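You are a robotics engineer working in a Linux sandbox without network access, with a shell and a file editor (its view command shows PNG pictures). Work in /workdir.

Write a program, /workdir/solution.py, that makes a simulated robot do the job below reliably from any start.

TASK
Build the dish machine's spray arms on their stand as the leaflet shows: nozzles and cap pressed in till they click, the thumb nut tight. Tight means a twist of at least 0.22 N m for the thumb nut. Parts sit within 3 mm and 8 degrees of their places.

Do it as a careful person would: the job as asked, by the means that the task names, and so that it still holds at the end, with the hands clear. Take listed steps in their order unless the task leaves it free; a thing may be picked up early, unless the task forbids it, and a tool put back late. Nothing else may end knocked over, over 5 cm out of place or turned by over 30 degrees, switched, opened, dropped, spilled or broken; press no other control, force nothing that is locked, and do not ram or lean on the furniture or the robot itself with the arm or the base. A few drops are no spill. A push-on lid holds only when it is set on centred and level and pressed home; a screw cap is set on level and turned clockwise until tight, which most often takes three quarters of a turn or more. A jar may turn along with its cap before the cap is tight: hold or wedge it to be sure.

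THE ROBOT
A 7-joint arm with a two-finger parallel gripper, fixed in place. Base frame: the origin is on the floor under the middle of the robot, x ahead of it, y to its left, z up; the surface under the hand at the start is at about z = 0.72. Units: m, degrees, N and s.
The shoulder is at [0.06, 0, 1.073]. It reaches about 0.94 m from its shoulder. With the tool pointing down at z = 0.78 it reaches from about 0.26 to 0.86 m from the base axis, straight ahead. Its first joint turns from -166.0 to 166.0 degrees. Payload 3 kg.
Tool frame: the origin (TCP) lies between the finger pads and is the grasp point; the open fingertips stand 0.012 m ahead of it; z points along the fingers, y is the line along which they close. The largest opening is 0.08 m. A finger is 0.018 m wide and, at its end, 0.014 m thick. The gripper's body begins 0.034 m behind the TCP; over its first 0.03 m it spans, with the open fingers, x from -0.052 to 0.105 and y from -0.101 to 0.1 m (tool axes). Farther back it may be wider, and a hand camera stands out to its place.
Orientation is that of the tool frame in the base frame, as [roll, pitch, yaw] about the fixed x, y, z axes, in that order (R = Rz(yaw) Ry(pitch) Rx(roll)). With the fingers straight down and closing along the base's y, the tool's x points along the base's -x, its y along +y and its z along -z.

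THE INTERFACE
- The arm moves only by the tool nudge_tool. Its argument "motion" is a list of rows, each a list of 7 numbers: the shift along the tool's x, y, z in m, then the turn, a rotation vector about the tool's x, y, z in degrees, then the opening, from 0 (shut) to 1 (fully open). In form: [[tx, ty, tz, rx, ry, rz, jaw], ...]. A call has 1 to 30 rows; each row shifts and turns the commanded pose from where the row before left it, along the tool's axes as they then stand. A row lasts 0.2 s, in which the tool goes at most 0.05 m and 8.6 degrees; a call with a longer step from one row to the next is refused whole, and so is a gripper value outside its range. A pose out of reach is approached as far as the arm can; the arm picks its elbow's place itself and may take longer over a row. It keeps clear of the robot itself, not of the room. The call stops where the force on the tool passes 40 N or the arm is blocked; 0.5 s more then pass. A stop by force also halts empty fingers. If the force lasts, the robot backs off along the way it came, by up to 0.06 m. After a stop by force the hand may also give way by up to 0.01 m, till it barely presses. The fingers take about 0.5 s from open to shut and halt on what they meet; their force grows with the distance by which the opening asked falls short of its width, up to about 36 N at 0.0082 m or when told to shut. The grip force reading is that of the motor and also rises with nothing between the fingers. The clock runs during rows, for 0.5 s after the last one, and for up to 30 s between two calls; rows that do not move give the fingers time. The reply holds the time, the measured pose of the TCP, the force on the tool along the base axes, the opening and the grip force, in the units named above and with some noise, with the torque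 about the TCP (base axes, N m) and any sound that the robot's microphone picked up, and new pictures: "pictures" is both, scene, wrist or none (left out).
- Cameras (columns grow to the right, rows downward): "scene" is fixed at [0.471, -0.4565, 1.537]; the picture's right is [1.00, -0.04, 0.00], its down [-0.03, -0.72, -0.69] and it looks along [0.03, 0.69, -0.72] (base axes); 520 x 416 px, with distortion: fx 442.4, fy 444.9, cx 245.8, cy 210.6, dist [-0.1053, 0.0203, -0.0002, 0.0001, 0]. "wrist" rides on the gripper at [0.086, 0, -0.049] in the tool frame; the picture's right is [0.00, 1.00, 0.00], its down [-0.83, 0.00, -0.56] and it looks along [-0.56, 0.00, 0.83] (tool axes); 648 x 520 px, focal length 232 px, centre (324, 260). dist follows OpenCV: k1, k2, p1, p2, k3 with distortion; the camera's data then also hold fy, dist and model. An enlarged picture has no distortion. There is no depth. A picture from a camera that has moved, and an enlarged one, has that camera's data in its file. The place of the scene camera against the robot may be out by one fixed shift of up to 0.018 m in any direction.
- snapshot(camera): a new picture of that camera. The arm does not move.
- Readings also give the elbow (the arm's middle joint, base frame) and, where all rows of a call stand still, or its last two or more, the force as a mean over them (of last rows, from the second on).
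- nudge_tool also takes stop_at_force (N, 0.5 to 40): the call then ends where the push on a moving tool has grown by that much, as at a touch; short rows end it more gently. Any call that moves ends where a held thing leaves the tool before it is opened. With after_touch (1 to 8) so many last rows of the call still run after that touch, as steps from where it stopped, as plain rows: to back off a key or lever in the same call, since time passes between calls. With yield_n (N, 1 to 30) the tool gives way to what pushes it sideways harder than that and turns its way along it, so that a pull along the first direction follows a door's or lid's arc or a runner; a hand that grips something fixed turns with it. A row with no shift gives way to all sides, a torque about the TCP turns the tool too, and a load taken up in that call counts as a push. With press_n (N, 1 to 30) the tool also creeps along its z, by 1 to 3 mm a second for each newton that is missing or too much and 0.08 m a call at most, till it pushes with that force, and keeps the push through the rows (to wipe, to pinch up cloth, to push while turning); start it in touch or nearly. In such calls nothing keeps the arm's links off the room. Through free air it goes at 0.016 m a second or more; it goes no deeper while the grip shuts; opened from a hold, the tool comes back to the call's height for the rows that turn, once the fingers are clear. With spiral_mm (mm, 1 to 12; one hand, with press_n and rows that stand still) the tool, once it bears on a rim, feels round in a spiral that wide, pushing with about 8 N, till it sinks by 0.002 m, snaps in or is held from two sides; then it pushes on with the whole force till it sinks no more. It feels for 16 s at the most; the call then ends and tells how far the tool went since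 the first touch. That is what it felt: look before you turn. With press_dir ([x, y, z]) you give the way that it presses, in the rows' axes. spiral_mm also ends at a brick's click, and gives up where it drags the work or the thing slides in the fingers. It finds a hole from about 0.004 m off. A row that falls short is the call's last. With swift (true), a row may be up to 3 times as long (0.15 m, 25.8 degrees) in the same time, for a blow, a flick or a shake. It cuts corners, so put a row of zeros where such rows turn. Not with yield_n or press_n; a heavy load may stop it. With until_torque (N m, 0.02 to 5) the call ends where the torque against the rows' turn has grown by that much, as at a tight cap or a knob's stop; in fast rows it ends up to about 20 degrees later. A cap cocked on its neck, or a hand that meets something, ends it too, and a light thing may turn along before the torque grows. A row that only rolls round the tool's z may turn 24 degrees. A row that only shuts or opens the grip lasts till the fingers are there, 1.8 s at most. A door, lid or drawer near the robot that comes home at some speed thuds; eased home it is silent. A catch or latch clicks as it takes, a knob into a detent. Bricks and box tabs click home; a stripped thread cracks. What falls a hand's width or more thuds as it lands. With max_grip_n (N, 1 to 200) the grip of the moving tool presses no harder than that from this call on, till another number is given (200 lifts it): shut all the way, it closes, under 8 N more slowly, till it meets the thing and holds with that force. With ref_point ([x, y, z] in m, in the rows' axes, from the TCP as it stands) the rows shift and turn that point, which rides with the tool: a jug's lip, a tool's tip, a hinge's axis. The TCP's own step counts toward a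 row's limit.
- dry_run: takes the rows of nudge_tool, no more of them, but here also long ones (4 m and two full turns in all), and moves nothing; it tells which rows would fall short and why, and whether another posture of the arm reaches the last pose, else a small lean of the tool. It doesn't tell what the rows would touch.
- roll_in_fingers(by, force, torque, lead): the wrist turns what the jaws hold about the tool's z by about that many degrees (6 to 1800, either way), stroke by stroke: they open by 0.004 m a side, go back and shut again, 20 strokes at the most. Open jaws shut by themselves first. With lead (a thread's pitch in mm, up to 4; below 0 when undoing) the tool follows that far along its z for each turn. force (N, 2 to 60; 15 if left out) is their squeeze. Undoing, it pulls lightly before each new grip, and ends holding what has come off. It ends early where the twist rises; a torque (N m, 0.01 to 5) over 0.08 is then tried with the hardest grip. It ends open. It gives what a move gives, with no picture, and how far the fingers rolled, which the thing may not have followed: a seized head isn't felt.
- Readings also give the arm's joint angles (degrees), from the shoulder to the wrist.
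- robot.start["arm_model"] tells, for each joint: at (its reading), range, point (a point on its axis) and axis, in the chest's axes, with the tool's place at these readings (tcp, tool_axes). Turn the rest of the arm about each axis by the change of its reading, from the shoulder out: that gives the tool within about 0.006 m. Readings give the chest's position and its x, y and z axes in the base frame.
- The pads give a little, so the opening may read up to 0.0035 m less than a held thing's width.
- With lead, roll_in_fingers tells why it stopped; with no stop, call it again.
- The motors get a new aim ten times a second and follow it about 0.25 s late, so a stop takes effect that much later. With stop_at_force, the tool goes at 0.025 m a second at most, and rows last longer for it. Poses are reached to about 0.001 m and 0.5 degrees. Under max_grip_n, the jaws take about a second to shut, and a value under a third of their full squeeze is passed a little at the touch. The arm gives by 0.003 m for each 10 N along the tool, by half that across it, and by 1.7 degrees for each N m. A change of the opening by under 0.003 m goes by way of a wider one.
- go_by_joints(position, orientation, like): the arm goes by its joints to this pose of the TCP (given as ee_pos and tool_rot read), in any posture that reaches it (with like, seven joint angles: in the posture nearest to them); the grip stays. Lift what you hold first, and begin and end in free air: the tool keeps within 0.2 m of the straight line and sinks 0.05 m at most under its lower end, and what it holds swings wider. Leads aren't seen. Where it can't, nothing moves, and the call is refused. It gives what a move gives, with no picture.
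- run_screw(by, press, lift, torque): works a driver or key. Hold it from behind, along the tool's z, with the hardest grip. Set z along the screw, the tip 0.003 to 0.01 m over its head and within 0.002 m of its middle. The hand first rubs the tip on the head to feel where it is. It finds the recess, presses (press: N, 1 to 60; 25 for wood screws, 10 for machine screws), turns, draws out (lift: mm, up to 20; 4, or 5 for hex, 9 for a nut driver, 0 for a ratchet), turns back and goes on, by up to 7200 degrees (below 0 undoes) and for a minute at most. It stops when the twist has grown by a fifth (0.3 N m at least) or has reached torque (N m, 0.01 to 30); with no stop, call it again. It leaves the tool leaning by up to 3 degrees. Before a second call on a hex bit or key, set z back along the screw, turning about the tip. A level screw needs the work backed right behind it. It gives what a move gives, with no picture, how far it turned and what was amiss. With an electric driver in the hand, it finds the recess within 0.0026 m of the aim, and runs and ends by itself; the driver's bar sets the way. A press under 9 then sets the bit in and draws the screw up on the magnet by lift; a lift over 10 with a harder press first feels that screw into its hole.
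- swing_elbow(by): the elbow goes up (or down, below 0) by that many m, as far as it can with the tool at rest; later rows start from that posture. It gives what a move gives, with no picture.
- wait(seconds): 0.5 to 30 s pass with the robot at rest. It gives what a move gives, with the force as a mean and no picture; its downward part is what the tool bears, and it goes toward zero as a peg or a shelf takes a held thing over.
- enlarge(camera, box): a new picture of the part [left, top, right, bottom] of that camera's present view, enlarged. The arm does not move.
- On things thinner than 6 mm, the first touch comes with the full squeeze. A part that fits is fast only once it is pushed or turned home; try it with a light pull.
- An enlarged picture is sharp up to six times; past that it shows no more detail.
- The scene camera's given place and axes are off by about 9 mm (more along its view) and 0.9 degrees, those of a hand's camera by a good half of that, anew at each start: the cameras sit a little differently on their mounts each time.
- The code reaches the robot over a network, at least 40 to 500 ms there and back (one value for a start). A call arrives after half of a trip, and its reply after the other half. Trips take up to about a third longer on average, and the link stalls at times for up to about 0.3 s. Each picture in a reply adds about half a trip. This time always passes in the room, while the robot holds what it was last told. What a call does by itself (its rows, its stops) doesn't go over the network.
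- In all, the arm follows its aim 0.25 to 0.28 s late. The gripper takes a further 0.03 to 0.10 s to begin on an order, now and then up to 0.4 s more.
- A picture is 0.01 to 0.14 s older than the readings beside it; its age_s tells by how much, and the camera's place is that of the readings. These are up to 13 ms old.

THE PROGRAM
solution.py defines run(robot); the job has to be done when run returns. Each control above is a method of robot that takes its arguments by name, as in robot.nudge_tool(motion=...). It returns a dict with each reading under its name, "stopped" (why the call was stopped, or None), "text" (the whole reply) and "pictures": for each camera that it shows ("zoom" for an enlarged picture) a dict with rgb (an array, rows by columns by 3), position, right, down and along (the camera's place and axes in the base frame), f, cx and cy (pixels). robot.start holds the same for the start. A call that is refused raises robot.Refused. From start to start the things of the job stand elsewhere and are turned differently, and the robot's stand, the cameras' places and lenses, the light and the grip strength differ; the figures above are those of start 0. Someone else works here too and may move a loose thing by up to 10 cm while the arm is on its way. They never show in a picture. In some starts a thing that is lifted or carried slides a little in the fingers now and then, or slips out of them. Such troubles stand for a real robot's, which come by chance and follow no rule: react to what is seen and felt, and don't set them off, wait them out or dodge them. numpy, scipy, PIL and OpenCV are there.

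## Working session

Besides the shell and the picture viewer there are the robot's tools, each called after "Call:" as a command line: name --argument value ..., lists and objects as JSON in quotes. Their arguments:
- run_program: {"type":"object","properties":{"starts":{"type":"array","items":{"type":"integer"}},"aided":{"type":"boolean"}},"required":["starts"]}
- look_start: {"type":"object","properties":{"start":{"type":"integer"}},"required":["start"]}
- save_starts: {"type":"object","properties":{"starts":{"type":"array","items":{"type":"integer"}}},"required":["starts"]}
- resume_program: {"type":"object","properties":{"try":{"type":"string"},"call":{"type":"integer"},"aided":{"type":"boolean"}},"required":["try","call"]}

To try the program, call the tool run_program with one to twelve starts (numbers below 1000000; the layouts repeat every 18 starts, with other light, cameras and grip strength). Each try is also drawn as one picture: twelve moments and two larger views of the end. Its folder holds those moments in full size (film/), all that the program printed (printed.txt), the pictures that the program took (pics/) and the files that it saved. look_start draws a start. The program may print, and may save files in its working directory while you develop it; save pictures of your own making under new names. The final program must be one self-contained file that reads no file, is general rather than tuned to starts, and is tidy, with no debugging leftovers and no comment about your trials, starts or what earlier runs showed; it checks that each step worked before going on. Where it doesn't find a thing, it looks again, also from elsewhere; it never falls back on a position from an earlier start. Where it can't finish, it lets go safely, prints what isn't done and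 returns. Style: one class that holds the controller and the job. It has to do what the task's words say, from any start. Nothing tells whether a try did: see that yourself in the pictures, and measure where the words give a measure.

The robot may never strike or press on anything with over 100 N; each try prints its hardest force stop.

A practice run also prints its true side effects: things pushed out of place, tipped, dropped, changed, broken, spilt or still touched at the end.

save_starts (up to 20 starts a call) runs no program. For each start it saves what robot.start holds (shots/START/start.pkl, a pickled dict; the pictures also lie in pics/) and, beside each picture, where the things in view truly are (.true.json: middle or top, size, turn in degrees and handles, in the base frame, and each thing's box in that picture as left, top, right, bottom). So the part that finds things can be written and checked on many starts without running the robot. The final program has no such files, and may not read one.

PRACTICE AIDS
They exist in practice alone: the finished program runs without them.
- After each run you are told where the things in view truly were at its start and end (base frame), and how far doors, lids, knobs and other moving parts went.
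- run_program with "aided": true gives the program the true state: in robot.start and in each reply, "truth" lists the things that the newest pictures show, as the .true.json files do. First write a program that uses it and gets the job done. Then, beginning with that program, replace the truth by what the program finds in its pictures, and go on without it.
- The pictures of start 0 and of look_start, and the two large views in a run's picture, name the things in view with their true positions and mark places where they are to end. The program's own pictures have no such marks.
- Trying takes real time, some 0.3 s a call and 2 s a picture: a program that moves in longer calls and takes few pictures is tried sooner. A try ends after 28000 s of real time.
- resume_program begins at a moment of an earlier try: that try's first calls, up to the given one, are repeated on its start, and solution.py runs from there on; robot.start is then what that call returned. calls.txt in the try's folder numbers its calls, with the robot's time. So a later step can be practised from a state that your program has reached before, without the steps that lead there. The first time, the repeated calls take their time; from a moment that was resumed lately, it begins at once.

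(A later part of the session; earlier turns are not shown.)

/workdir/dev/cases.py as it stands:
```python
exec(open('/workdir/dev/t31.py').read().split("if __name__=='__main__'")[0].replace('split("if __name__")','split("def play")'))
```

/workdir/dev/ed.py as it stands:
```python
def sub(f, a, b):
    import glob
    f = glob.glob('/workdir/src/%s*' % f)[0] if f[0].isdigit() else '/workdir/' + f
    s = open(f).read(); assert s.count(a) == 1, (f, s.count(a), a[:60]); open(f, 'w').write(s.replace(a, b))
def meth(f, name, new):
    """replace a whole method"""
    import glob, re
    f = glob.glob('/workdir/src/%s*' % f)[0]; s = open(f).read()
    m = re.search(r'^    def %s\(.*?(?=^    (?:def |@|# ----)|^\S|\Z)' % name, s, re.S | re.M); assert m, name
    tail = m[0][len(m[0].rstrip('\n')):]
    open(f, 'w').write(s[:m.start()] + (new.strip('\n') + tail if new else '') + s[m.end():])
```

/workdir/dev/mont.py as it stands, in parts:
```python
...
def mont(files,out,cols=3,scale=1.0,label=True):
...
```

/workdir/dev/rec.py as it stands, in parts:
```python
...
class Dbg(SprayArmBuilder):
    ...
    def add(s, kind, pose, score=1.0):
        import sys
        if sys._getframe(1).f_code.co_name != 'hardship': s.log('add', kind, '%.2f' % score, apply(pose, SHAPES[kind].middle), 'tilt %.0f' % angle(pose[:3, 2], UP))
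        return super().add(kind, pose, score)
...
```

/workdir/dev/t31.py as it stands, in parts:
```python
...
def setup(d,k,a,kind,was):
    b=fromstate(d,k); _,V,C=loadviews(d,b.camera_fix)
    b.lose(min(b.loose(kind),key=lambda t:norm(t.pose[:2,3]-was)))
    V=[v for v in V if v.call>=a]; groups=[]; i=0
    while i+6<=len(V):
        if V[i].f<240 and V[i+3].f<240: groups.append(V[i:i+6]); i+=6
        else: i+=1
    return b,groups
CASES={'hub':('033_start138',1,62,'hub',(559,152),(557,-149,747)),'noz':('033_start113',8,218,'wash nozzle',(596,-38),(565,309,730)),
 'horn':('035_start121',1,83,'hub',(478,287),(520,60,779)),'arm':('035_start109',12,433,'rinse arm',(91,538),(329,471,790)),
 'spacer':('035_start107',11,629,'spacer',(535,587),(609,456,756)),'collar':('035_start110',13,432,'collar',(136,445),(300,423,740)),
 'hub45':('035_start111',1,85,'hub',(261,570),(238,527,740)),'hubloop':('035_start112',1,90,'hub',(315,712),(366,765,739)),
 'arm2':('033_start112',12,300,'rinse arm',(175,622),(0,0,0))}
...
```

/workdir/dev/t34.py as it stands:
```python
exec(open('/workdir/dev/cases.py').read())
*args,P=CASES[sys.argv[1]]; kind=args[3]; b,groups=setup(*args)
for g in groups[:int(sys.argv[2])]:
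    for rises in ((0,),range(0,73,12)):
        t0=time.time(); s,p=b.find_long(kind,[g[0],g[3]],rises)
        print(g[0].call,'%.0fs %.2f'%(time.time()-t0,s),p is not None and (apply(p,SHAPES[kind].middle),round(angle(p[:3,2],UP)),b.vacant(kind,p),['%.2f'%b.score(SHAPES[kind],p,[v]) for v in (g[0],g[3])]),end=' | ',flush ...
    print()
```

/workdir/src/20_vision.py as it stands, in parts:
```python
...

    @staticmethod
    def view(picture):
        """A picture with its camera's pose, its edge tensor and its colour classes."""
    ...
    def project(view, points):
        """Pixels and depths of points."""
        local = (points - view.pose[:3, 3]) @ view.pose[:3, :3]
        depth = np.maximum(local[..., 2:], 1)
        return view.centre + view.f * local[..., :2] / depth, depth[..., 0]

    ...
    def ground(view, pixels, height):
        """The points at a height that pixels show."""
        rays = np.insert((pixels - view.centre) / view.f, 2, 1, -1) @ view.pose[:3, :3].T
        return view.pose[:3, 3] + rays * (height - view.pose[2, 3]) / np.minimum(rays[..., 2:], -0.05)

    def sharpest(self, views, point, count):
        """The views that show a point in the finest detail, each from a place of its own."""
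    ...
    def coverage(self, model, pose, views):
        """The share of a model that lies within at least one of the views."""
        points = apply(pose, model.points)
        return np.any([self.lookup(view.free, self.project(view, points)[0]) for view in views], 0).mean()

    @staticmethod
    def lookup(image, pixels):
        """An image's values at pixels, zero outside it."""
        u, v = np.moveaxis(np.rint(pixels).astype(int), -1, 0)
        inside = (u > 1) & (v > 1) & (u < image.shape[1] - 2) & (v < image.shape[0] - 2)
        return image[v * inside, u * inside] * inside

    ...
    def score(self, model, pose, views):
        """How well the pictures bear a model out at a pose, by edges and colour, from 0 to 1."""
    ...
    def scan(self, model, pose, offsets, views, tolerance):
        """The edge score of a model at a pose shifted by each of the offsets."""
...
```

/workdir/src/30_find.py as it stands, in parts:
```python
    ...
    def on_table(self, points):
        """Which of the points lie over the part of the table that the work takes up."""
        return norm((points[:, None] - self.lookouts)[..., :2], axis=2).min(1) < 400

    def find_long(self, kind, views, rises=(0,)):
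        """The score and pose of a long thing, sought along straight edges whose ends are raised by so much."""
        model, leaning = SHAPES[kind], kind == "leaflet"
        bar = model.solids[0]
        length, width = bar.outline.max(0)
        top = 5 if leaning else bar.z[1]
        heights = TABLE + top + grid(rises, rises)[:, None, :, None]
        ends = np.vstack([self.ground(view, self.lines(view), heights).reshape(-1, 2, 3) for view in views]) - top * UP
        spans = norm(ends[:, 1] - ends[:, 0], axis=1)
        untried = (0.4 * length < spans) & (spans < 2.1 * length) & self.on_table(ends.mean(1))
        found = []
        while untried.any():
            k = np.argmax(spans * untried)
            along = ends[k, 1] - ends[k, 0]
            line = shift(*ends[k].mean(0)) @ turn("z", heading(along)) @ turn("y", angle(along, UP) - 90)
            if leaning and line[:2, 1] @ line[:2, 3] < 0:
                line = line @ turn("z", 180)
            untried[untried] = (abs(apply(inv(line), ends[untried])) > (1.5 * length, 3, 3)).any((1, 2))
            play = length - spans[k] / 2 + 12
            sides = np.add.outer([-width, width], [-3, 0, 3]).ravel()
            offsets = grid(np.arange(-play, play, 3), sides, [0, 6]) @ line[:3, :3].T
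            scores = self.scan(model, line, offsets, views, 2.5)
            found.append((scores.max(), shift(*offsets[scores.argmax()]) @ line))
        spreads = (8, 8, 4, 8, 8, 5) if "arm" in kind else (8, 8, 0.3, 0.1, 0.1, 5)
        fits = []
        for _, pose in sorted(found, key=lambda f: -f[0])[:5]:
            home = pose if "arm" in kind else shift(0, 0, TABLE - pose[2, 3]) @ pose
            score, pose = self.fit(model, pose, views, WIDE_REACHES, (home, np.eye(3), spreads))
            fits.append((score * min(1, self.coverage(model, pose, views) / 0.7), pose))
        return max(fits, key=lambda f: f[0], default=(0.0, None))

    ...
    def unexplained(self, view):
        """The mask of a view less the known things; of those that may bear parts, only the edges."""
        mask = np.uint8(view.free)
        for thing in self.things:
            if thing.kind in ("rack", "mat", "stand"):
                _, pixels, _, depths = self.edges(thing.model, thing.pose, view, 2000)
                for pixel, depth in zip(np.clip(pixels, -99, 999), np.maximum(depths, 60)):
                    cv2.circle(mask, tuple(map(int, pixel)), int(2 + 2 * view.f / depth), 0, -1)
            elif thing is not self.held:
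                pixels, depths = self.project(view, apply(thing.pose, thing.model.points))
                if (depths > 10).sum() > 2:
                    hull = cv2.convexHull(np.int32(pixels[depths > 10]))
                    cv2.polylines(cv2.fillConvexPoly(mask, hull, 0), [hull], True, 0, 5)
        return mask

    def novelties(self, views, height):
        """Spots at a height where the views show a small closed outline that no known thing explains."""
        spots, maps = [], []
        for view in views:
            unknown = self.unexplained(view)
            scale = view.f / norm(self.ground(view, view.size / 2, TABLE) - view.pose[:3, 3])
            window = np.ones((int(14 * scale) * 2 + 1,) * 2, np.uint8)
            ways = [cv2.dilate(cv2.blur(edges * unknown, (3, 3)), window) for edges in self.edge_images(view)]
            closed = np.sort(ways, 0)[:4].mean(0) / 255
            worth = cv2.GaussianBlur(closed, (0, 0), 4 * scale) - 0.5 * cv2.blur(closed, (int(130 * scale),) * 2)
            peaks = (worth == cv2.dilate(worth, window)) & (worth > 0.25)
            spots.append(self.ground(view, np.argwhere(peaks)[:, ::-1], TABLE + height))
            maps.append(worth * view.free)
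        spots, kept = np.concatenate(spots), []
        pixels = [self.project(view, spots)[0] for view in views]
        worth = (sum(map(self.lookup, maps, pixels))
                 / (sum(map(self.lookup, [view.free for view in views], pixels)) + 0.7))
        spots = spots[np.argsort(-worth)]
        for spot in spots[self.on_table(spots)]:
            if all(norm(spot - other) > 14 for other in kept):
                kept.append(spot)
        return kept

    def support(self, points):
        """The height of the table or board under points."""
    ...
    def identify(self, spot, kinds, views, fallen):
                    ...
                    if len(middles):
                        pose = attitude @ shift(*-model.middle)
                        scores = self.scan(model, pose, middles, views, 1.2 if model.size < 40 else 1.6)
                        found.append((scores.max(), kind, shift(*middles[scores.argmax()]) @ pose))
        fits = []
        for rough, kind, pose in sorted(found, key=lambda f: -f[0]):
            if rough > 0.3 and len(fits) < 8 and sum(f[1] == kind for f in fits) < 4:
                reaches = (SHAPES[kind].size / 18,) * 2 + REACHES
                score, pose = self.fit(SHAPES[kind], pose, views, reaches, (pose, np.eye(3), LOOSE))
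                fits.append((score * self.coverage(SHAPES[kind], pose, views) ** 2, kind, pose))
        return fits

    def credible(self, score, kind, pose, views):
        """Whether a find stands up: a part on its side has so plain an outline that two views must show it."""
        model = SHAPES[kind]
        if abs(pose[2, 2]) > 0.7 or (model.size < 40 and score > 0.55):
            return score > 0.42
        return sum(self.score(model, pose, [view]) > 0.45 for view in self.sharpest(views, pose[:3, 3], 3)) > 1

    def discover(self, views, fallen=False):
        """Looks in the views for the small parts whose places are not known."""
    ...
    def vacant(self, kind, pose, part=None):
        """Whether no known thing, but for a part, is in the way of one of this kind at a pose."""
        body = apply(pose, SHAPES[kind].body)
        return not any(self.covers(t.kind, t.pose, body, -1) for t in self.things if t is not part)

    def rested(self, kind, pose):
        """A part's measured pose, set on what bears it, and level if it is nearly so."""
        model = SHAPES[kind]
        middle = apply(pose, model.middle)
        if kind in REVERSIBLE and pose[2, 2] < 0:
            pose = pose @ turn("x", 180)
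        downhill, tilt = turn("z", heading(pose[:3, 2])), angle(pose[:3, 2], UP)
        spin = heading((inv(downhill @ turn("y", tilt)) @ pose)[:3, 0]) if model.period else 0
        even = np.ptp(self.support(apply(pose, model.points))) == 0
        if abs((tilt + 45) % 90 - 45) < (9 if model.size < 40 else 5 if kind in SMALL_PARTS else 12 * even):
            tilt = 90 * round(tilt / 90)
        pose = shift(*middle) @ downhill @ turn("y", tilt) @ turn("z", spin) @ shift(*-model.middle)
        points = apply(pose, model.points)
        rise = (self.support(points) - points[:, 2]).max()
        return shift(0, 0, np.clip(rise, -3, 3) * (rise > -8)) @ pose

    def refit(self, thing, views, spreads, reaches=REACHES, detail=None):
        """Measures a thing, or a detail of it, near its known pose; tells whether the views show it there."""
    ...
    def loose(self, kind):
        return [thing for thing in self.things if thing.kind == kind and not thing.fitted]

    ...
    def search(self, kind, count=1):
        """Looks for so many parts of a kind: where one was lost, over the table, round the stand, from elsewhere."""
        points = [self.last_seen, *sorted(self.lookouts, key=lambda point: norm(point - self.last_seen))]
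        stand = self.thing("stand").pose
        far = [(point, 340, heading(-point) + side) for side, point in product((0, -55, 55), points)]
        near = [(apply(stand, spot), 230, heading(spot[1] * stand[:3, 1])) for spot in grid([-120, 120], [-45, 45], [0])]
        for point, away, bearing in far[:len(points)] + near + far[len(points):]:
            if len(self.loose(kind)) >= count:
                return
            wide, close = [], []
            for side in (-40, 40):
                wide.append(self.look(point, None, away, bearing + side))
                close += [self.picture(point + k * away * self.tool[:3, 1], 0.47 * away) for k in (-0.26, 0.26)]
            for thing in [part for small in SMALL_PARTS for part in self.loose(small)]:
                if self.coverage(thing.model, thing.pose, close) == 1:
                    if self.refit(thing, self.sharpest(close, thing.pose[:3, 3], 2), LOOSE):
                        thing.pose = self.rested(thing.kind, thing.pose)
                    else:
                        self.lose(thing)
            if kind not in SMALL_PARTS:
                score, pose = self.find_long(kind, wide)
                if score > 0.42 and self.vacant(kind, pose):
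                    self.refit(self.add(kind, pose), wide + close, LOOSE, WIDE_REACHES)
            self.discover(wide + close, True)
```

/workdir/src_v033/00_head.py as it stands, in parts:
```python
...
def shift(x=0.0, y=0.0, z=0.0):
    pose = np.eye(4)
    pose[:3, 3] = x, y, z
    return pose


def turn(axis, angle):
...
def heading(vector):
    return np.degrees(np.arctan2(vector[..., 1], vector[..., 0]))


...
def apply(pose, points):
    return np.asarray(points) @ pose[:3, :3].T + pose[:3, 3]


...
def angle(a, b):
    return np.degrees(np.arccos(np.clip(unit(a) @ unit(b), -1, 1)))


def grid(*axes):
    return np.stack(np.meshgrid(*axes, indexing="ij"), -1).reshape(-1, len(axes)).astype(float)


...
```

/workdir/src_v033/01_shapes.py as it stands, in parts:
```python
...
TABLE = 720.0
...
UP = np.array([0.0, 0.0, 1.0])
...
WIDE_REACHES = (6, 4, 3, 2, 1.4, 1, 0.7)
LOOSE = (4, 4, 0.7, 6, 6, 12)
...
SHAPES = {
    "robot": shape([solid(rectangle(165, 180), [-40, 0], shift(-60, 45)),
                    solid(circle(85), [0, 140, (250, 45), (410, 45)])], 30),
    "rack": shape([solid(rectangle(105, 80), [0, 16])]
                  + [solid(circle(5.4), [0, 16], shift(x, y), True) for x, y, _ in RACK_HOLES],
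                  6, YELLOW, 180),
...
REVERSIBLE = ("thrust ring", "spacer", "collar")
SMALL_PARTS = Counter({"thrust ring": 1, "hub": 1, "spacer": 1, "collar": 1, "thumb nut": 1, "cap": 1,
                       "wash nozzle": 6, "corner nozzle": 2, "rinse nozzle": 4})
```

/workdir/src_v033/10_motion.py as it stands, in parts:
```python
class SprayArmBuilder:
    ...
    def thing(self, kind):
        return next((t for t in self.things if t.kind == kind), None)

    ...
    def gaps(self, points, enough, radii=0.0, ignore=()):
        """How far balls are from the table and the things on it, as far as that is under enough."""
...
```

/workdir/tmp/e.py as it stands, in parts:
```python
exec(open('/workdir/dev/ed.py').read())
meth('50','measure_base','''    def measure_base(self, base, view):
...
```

View /workdir/tmp/a.png

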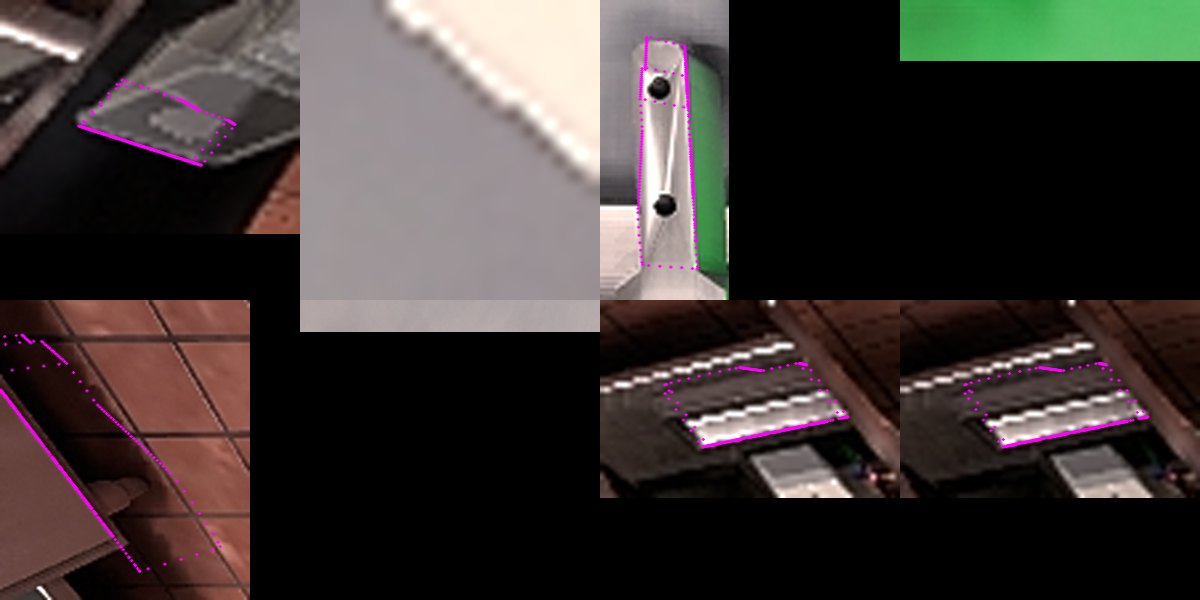

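```bash
cd /workdir && python3 - <<'E'
exec(open('dev/ed.py').read())
meth('30','lines','''
    def lines(self, views, heights):
        """The ends of straight edges that no known thing explains; two views must agree where heights vary."""
        ends, masks = [], []
        for view in views:
            found = cv2.createLineSegmentDetector().detect(np.ascontiguousarray(view.rgb[..., 0]))[0]
            pixels = np.zeros((1, 2, 2)) if found is None else found.reshape(-1, 2, 2)
            ends.append(self.ground(view, pixels, grid(heights, heights)[:, None, :, None]).reshape(-1, 2, 3))
            unknown = self.unexplained(view)
            masks.append(cv2.polylines(0 * unknown, np.int32(pixels + 0.5), False, 1, 5) * unknown)
        points = np.linspace(*np.vstack(ends).transpose(1, 0, 2), 11)
        seen = sum(self.lookup(mask, self.project(view, points)[0]).mean(0) > 0.6 for view, mask in zip(views, masks))
        return np.vstack(ends)[(seen > (len(heights) > 1)) & self.on_table(points[5])]
''')
sub('30','''        heights = TABLE + top + grid(rises, rises)[:, None, :, None]
        ends = np.vstack([self.ground(view, self.lines(view), heights).reshape(-1, 2, 3) for view in views]) - top * UP
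''','''        ends = self.lines(views, TABLE + top + np.array(rises)) - top * UP
''')
sub('30','''        untried = (0.4 * length < spans) & (spans < 2.1 * length) & self.on_table(ends.mean(1))
        found = []
''','''        untried, found = (0.4 * length < spans) & (spans < 2.1 * length), []
''')
sub('30','''        fits = []
        for rough, kind, pose in sorted(found, key=lambda f: -f[0]):
''','''        return self.refined(found, views)

    def perched(self, spot, kinds, views):
        """Scores, kinds and poses of parts at a spot that rest on other things, in whatever way."""
        found = []
        for kind in kinds:
            model = SHAPES[kind]
            step = max(model.size / 22, 2)
            middles = spot + step * grid(range(-5, 6), range(-5, 6), [0]) + grid([0], [0], range(-9, 10, 3))[:, None]
            for tilt in range(0, 91 if kind in REVERSIBLE else 181, 18):
                yaws = np.linspace(0, 360, int(1 + 19 * np.sin(np.radians(tilt))), endpoint=False)
                for yaw, spin in grid(yaws, range(0, model.period or 1, 23)):
                    pose = turn("z", yaw) @ turn("y", tilt) @ turn("z", spin) @ shift(*-model.middle)
                    scores = self.scan(model, pose, middles.reshape(-1, 3), views, 0.6 * step)
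                    found.append((scores.max(), kind, shift(*middles.reshape(-1, 3)[scores.argmax()]) @ pose))
        return self.refined(found, views, (4, 4, 4, 12, 12, 12))

    def refined(self, found, views, spreads=LOOSE):
        """The best of some rough finds, fitted to the views."""
        fits = []
        for rough, kind, pose in sorted(found, key=lambda f: -f[0]):
''')
sub('30','(pose, np.eye(3), LOOSE))\n                fits.append((score * self.coverage','(pose, np.eye(3), spreads))\n                fits.append((score * self.coverage')
E
cat > dev/t36.py <<'E'
exec(open('/workdir/dev/cases.py').read())
*args,P=CASES[sys.argv[1]]; kind=args[3]; b,groups=setup(*args); P=np.array(P,float); m=SHAPES[kind]
for g in groups[:int(sys.argv[2])]:
    views=[g[0],g[3],g[1],g[2],g[4],g[5]]; out=[]; t0=time.time()
    for h in (25,45,65):
        sp=b.novelties(views,h); dd=[norm(s[:2]-P[:2]) for s in sp]; out.append('[%d d%.0f]'%(next((i for i,x in enumerate(dd) if x<18),-1),min(dd)))
        for spot in sp[:3]:
            near=b.sharpest(views,spot,2)
            if len(near)<2: continue
            for s,_,p in sorted(b.perched(spot,[kind],near),key=lambda f:-f[0])[:1]:
                if s>.35: out.append('%.2f(%s) d%.0f t%.0f'%(s,'/'.join('%.2f'%b.score(m,p,[v]) for v in near),norm(apply(p,m.middle)-P),angle(p[:3,2],UP)))
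    print(g[0].call,'%.0fs'%(time.time()-t0),*out,flush=True)
E
(timeout 250 python3 dev/t34.py arm 8; timeout 300 python3 dev/t36.py spacer 6) > tmp/o1.txt 2>&1 & timeout 550 python3 dev/t36.py horn 6; wait; cat tmp/o1.txt
```

```text
87 12s [-1 d26] [-1 d25] 0.58(0.56/0.60) d0 t44 [-1 d27]
97 10s [15 d14] 0.42(0.30/0.53) d90 t135 [-1 d27] 0.39(0.35/0.41) d66 t135 [-1 d26]
107 11s [31 d3] [123 d13] [-1 d33]
117 9s [-1 d22] [-1 d29] [-1 d25]
127 9s [-1 d202] [-1 d227] [-1 d252]
137 12s [15 d4] [51 d16] [-1 d55]
437 1s 0.35 (array([ 41.84, 934.66, 731.57]), 4, True, ['0.00', '0.35']) | 437 1s 0.75 (array([329.33, 471.3 , 789.96]), 32, True, ['0.74', '0.76']) | 
447 1s 0.32 (array([1170.1 ,  -91.79,  734.83]), 4, True, ['0.32', '0.00']) | 447 2s 0.72 (array([329.54, 470.83, 790.47]), 33, True, ['0.71', '0.73']) | 
457 1s 0.26 (array([ 905.79, -124.42,  729.47]), 8, True, ['0.26', '0.00']) | 457 1s 0.48 (array([696.91, 409.64, 690.98]), 42, True, ['0.46', '0.50']) | 
467 1s 0.32 (array([537.03, 500.15, 733.47]), 11, True, ['0.32', '0.00']) | 467 6s 0.20 (array([  37.6 , 1056.16,  725.75]), 33, True, ['0.03', '0.50']) | 
477 1s 0.34 (array([468.43, 294.89, 728.42]), 9, False, ['0.00', '0.34']) | 477 5s 0.18 (array([788.16, -83.55, 851.53]), 58, True, ['0.00', '0.27']) | 
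487 1s 0.38 (array([990.12, -88.48, 728.72]), 6, True, ['0.38', '0.00']) | 487 1s 0.72 (array([329.33, 471.07, 790.06]), 32, True, ['0.71', '0.73']) | 
495 0s 0.34 (array([ 41.52, 879.84, 735.07]), 22, True, ['0.35', '0.34']) | 495 17s 0.57 (array([-148.13,  883.46,  757.2 ]), 13, True, ['0.62', '0.53']) | 
503 1s 0.34 (array([372.14, 444.72, 729.  ]), 6, False, ['0.34', '0.00']) | 503 6s 0.20 (array([  47.08, 1102.57,  725.82]), 28, True, ['0.11', '0.36']) | 
633 5s [-1 d26] [-1 d24] [105 d14]
643 8s [-1 d22] [-1 d27] [-1 d21]
653 3s [-1 d40] [-1 d19] [5 d14]
663 5s [-1 d45] [15 d5] [-1 d47]
677 8s [-1 d26] [-1 d20] [6 d10]
687 5s [-1 d41] [-1 d21] [9 d12]
```

```bash
cd /workdir && python3 - <<'E'
exec(open('dev/ed.py').read())
sub('30','if thing.kind in ("rack", "mat", "stand"):\n                _, pixels','if thing.kind in ("rack", "mat", "stand", "wash arm", "rinse arm"):\n                _, pixels')
sub('30','''    def novelties(self, views, height):
        """Spots at a height where the views show a small closed outline that no known thing explains."""''','''    def novelties(self, views, height, radius=14):
        """Spots at a height where the views show, within a radius, a closed outline that no known thing explains."""''')
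sub('30','int(14 * scale)','int(radius * scale)')
sub('30','(0, 0), 4 * scale)','(0, 0), radius * scale / 3.5)')
E
cat > dev/t37.py <<'E'
exec(open('/workdir/dev/cases.py').read())
ims=[]
for c,h,r in (('spacer',36,18),('horn',55,28),('noz',16,14)):
  *args,P=CASES[c]; kind=args[3]; b,groups=setup(*args); P=np.array(P,float); m=SHAPES[kind]; out=[]
  for n,g in enumerate(groups[:8]):
    views=[g[0],g[3],g[1],g[2],g[4],g[5]]
    sp=b.novelties(views,h,r); dd=[norm(s[:2]-P[:2]) for s in sp]; out.append('[%d d%.0f]'%(next((i for i,x in enumerate(dd) if x<18),-1),min(dd)))
    if n==0:
      for v in (g[1],g[4]):
        im=(v.rgb[...,::-1]*(0.5+0.5*b.unexplained(v))[...,None]).astype(np.uint8)
        for i,s in enumerate(sp[:12]): cv2.putText(im,str(i),tuple(map(int,b.project(v,s)[0]+(-6,6))),0,.7,(255,0,255),2)
        ims.append(im)
  print(c,*out)
mont(ims,'tmp/a.png',2,0.75)
E
timeout 500 python3 dev/t37.py
```

```text
spacer [1 d15] [0 d14] [-1 d25] [7 d14] [8 d8] [7 d8] [0 d14] [6 d14]
horn [-1 d37] [-1 d28] [-1 d40] [-1 d39] [-1 d240] [-1 d59] [-1 d80] [-1 d20]
noz [1 d10] [6 d6] [4 d5] [-1 d212] [1 d6] [6 d9] [26 d2] [2 d8]
```

View /workdir/tmp/a.png

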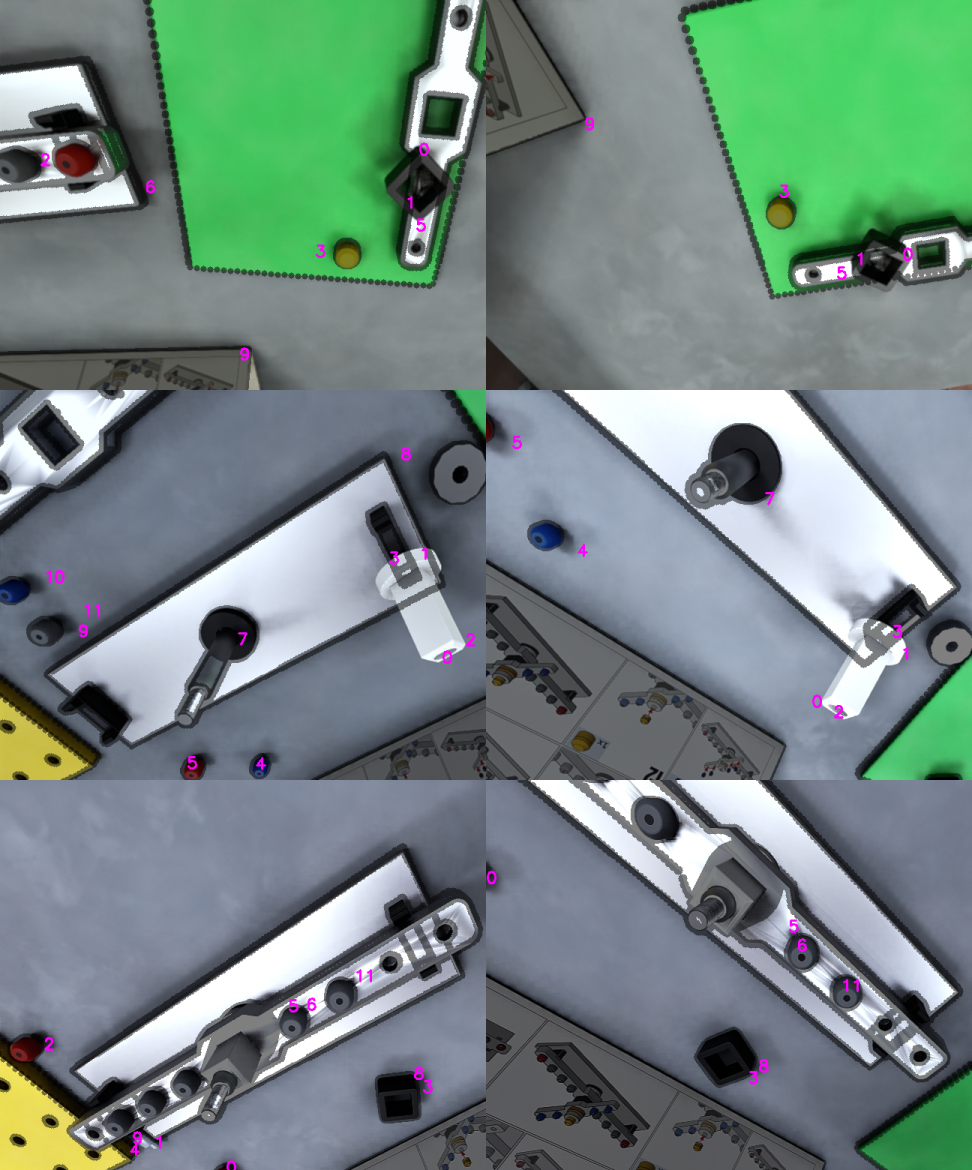

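```bash
cd /workdir && python3 - <<'E'
exec(open('dev/ed.py').read())
sub('30','''    def novelties(self, views, height, radius=14):
        """Spots at a height where the views show, within a radius, a closed outline that no known thing explains."""''','''    def novelties(self, views, height):
        """Spots at a height where the views show a small closed outline that no known thing explains."""''')
sub('30','int(radius * scale)','int(14 * scale)')
sub('30','(0, 0), radius * scale / 3.5)','(0, 0), 4 * scale)')
meth('30','perched','''
    def identify_freely(self, spot, kind, views):
        """Scores, kinds and poses of a part near a spot, whatever it rests on and however it is turned."""
        model, found, views = SHAPES[kind], [], self.sharpest(views, spot, 2)
        across = np.linspace(-0.42, 0.42, 17) * model.size
        middles = spot + grid(across, across, range(-8, 9, 4))
        for tilt in range(0, 91 if kind in REVERSIBLE else 181, 18):
            yaws = np.linspace(0, 360, int(1 + 19 * np.sin(np.radians(tilt))), endpoint=False)
            for yaw, spin in grid(yaws, range(0, model.period or 1, 30)):
                pose = turn("z", yaw) @ turn("y", tilt) @ turn("z", spin) @ shift(*-model.middle)
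                scores = self.scan(model, pose, middles, views, model.size / 30)
                found.append((scores.max(), kind, shift(*middles[scores.argmax()]) @ pose))
        return self.refined(found, views, (4, 4, 4, 12, 12, 12))
''')
sub('30','def refined(self, found, views, spreads=LOOSE):','def refined(self, found, views, spreads):')
sub('30','return self.refined(found, views)\n','return self.refined(found, views, LOOSE)\n')
sub('30','''    @staticmethod
    def covers(''','''    def rummage(self, kind, wide, views):
        """Looks for a part that may lie on other things; two views must show it, and something must bear it."""
        model = SHAPES[kind]
        if kind in SMALL_PARTS:
            fits = [fit for height in (25, 45, 65) for spot in self.novelties(views, height)[:4]
                    for fit in self.identify_freely(spot, kind, views)]
        else:
            fits = [self.find_long(kind, wide, rises) for rises in ([0], range(0, 73, 12))]
        for score, *_, pose in sorted((f for f in fits if f[0] > 0.42), key=lambda f: -f[0]):
            if self.confirmed(kind, pose, views) and abs(self.gaps(apply(pose, model.points), 5).min()) < 4:
                self.add(kind, self.rested(kind, pose), score)
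                return

    @staticmethod
    def covers(''')
meth('30','credible','''
    def confirmed(self, kind, pose, views):
        """Whether views from two places each show a thing at a pose."""
        return sum(self.score(SHAPES[kind], pose, [view]) > 0.45 for view in self.sharpest(views, pose[:3, 3], 3)) > 1

    def credible(self, score, kind, pose, views):
        """Whether a find stands up: a part on its side has so plain an outline that two views must show it."""
        if abs(pose[2, 2]) > 0.7 or (SHAPES[kind].size < 40 and score > 0.55):
            return score > 0.42
        return self.confirmed(kind, pose, views)
''')
sub('30','''            if kind not in SMALL_PARTS:
                score, pose = self.find_long(kind, wide)
                if score > 0.42 and self.vacant(kind, pose):
                    self.refit(self.add(kind, pose), wide + close, LOOSE, WIDE_REACHES)
            self.discover(wide + close, True)
''','''            self.discover(wide + close, True)
            if len(self.loose(kind)) < count:
                self.rummage(kind, wide, wide + close)
''')
sub('30','''        downhill, tilt = turn("z", heading(pose[:3, 2])), angle(pose[:3, 2], UP)
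        spin = heading((inv(downhill @ turn("y", tilt)) @ pose)[:3, 0]) if model.period else 0
        even = np.ptp(self.support(apply(pose, model.points))) == 0
''','''        points = apply(pose, model.points)
        if (points[:, 2] - self.support(points)).min() > 6:
            return pose
        downhill, tilt = turn("z", heading(pose[:3, 2])), angle(pose[:3, 2], UP)
        spin = heading((inv(downhill @ turn("y", tilt)) @ pose)[:3, 0]) if model.period else 0
        even = np.ptp(self.support(points)) == 0
''')
sub('30','''        rise = (self.support(points) - points[:, 2]).max()
        return shift(0, 0, np.clip(rise, -3, 3) * (rise > -8)) @ pose
''','''        return shift(0, 0, np.clip((self.support(points) - points[:, 2]).max(), -3, 3)) @ pose
''')
sub('30','"""A part\'s measured pose, set on what bears it, and level if it is nearly so."""','"""A part\'s measured pose, set on the table or board that bears it, and level if it is nearly so."""')
E
cat > dev/t36.py <<'E'
# replay searches: what is found at each stop (the find is then forgotten again)
exec(open('/workdir/dev/cases.py').read())
for arg in sys.argv[1:]:
  c,n=arg.split(':'); *args,P=CASES[c]; kind=args[3]; b,groups=setup(*args); P=np.array(P,float); m=SHAPES[kind]; print('==',c)
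  for g in groups[:int(n)]:
    views=[g[0],g[3],g[1],g[2],g[4],g[5]]; out=[]
    for f in (lambda:b.discover(views,True),lambda:b.rummage(kind,views[:2],views)):
        t0=time.time(); old=list(b.things); f(); out.append('| %.0fs'%(time.time()-t0))
        for p in b.things[len(old):]:
            near=b.sharpest(views,p.pose[:3,3],3); mid=apply(p.pose,m.middle); e=norm(mid-P)
            out.append('%.2f(%s) %s t%.0f'%(p.score,' '.join('%.2f@%.1f'%(b.score(m,p.pose,[v]),v.f/b.project(v,mid)[1]) for v in near),'d%.0f'%e if e<30 else 'PHANTOM%s'%mid.round(),angle(p.pose[:3,2],UP)))
        b.things=old
    print(g[0].call,*out,flush=True)
  del groups
E
(timeout 570 python3 dev/t36.py spacer:14 arm:12 arm2:1 collar:3) > tmp/o1.txt 2>&1 & timeout 570 python3 dev/t36.py horn:14; wait; cat tmp/o1.txt
```

```text
== horn
87 | 27s | 19s 0.58(0.35@1.9 0.22@1.7) d3 t44
97 | 19s | 14s 0.55(0.24@1.7 0.35@1.7) d2 t43
107 | 19s | 13s
117 | 18s | 14s
127 | 17s | 12s
137 | 20s | 16s
147 | 18s | 14s
157 | 20s | 16s 0.60(0.19@3.0 0.16@2.8) d2 t43
167 | 21s | 16s 0.57(0.28@2.7 0.07@2.4) d2 t44
177 | 19s | 15s 0.57(0.31@2.1 0.30@1.9) d2 t43
187 | 18s | 13s 0.58(0.21@1.9 0.28@1.7) d2 t44
197 | 19s | 16s
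207 | 12s 0.47(0.28@0.3) PHANTOM[ 442. -617.  757.] t167 | 13s
227 | 16s | 15s
== spacer
633 | 7s | 9s 0.69(0.69@1.9 0.69@1.7) d1 t2
643 | 6s | 13s 0.69(0.69@1.8 0.69@1.6) d1 t2
653 | 5s | 9s
663 | 6s | 7s
677 | 5s | 9s
687 | 5s | 8s
697 | 5s | 9s 0.69(0.69@1.8 0.69@1.6) d1 t2
707 | 5s 0.47(0.07@1.3) PHANTOM[526. 240. 743.] t36 | 7s
728 | 6s | 9s
738 | 5s | 9s
748 | 5s | 9s 0.68(0.66@1.8 0.70@1.6) d0 t3
758 | 4s 0.53(0.01@1.3) PHANTOM[536. 239. 743.] t36 | 7s
768 | 5s | 8s
778 | 6s | 9s
== arm
437 | 0s | 2s 0.75(0.65@2.2 0.75@1.9) d0 t32
447 | 0s | 3s 0.72(0.58@1.9 0.71@1.8) d1 t33
457 | 0s | 1s
467 | 0s | 6s
477 | 0s | 5s
487 | 0s | 2s
495 | 0s | 18s
503 | 0s | 6s
513 | 0s | 2s 0.73(0.60@1.9 0.72@1.8) d1 t33
523 | 0s | 1s
533 | 0s | 4s
543 | 0s | 2s
== arm2
303 | 0s | 3s 0.69(0.36@1.7 0.59@1.7) PHANTOM[175. 621. 738.] t6
== collar
436 | 2s 0.70(0.63@1.9 0.70@1.7) d0 t0 | 4s 0.71(0.59@1.9 0.65@1.7) d1 t0
446 | 1s 0.64(0.61@1.7 0.69@1.7) d0 t0 | 4s 0.70(0.59@1.7 0.69@1.7) d1 t0
456 | 2s 0.64(0.59@1.7 0.71@1.7) d0 t0 | 5s 0.68(0.57@1.7 0.71@1.7) d1 t0
```

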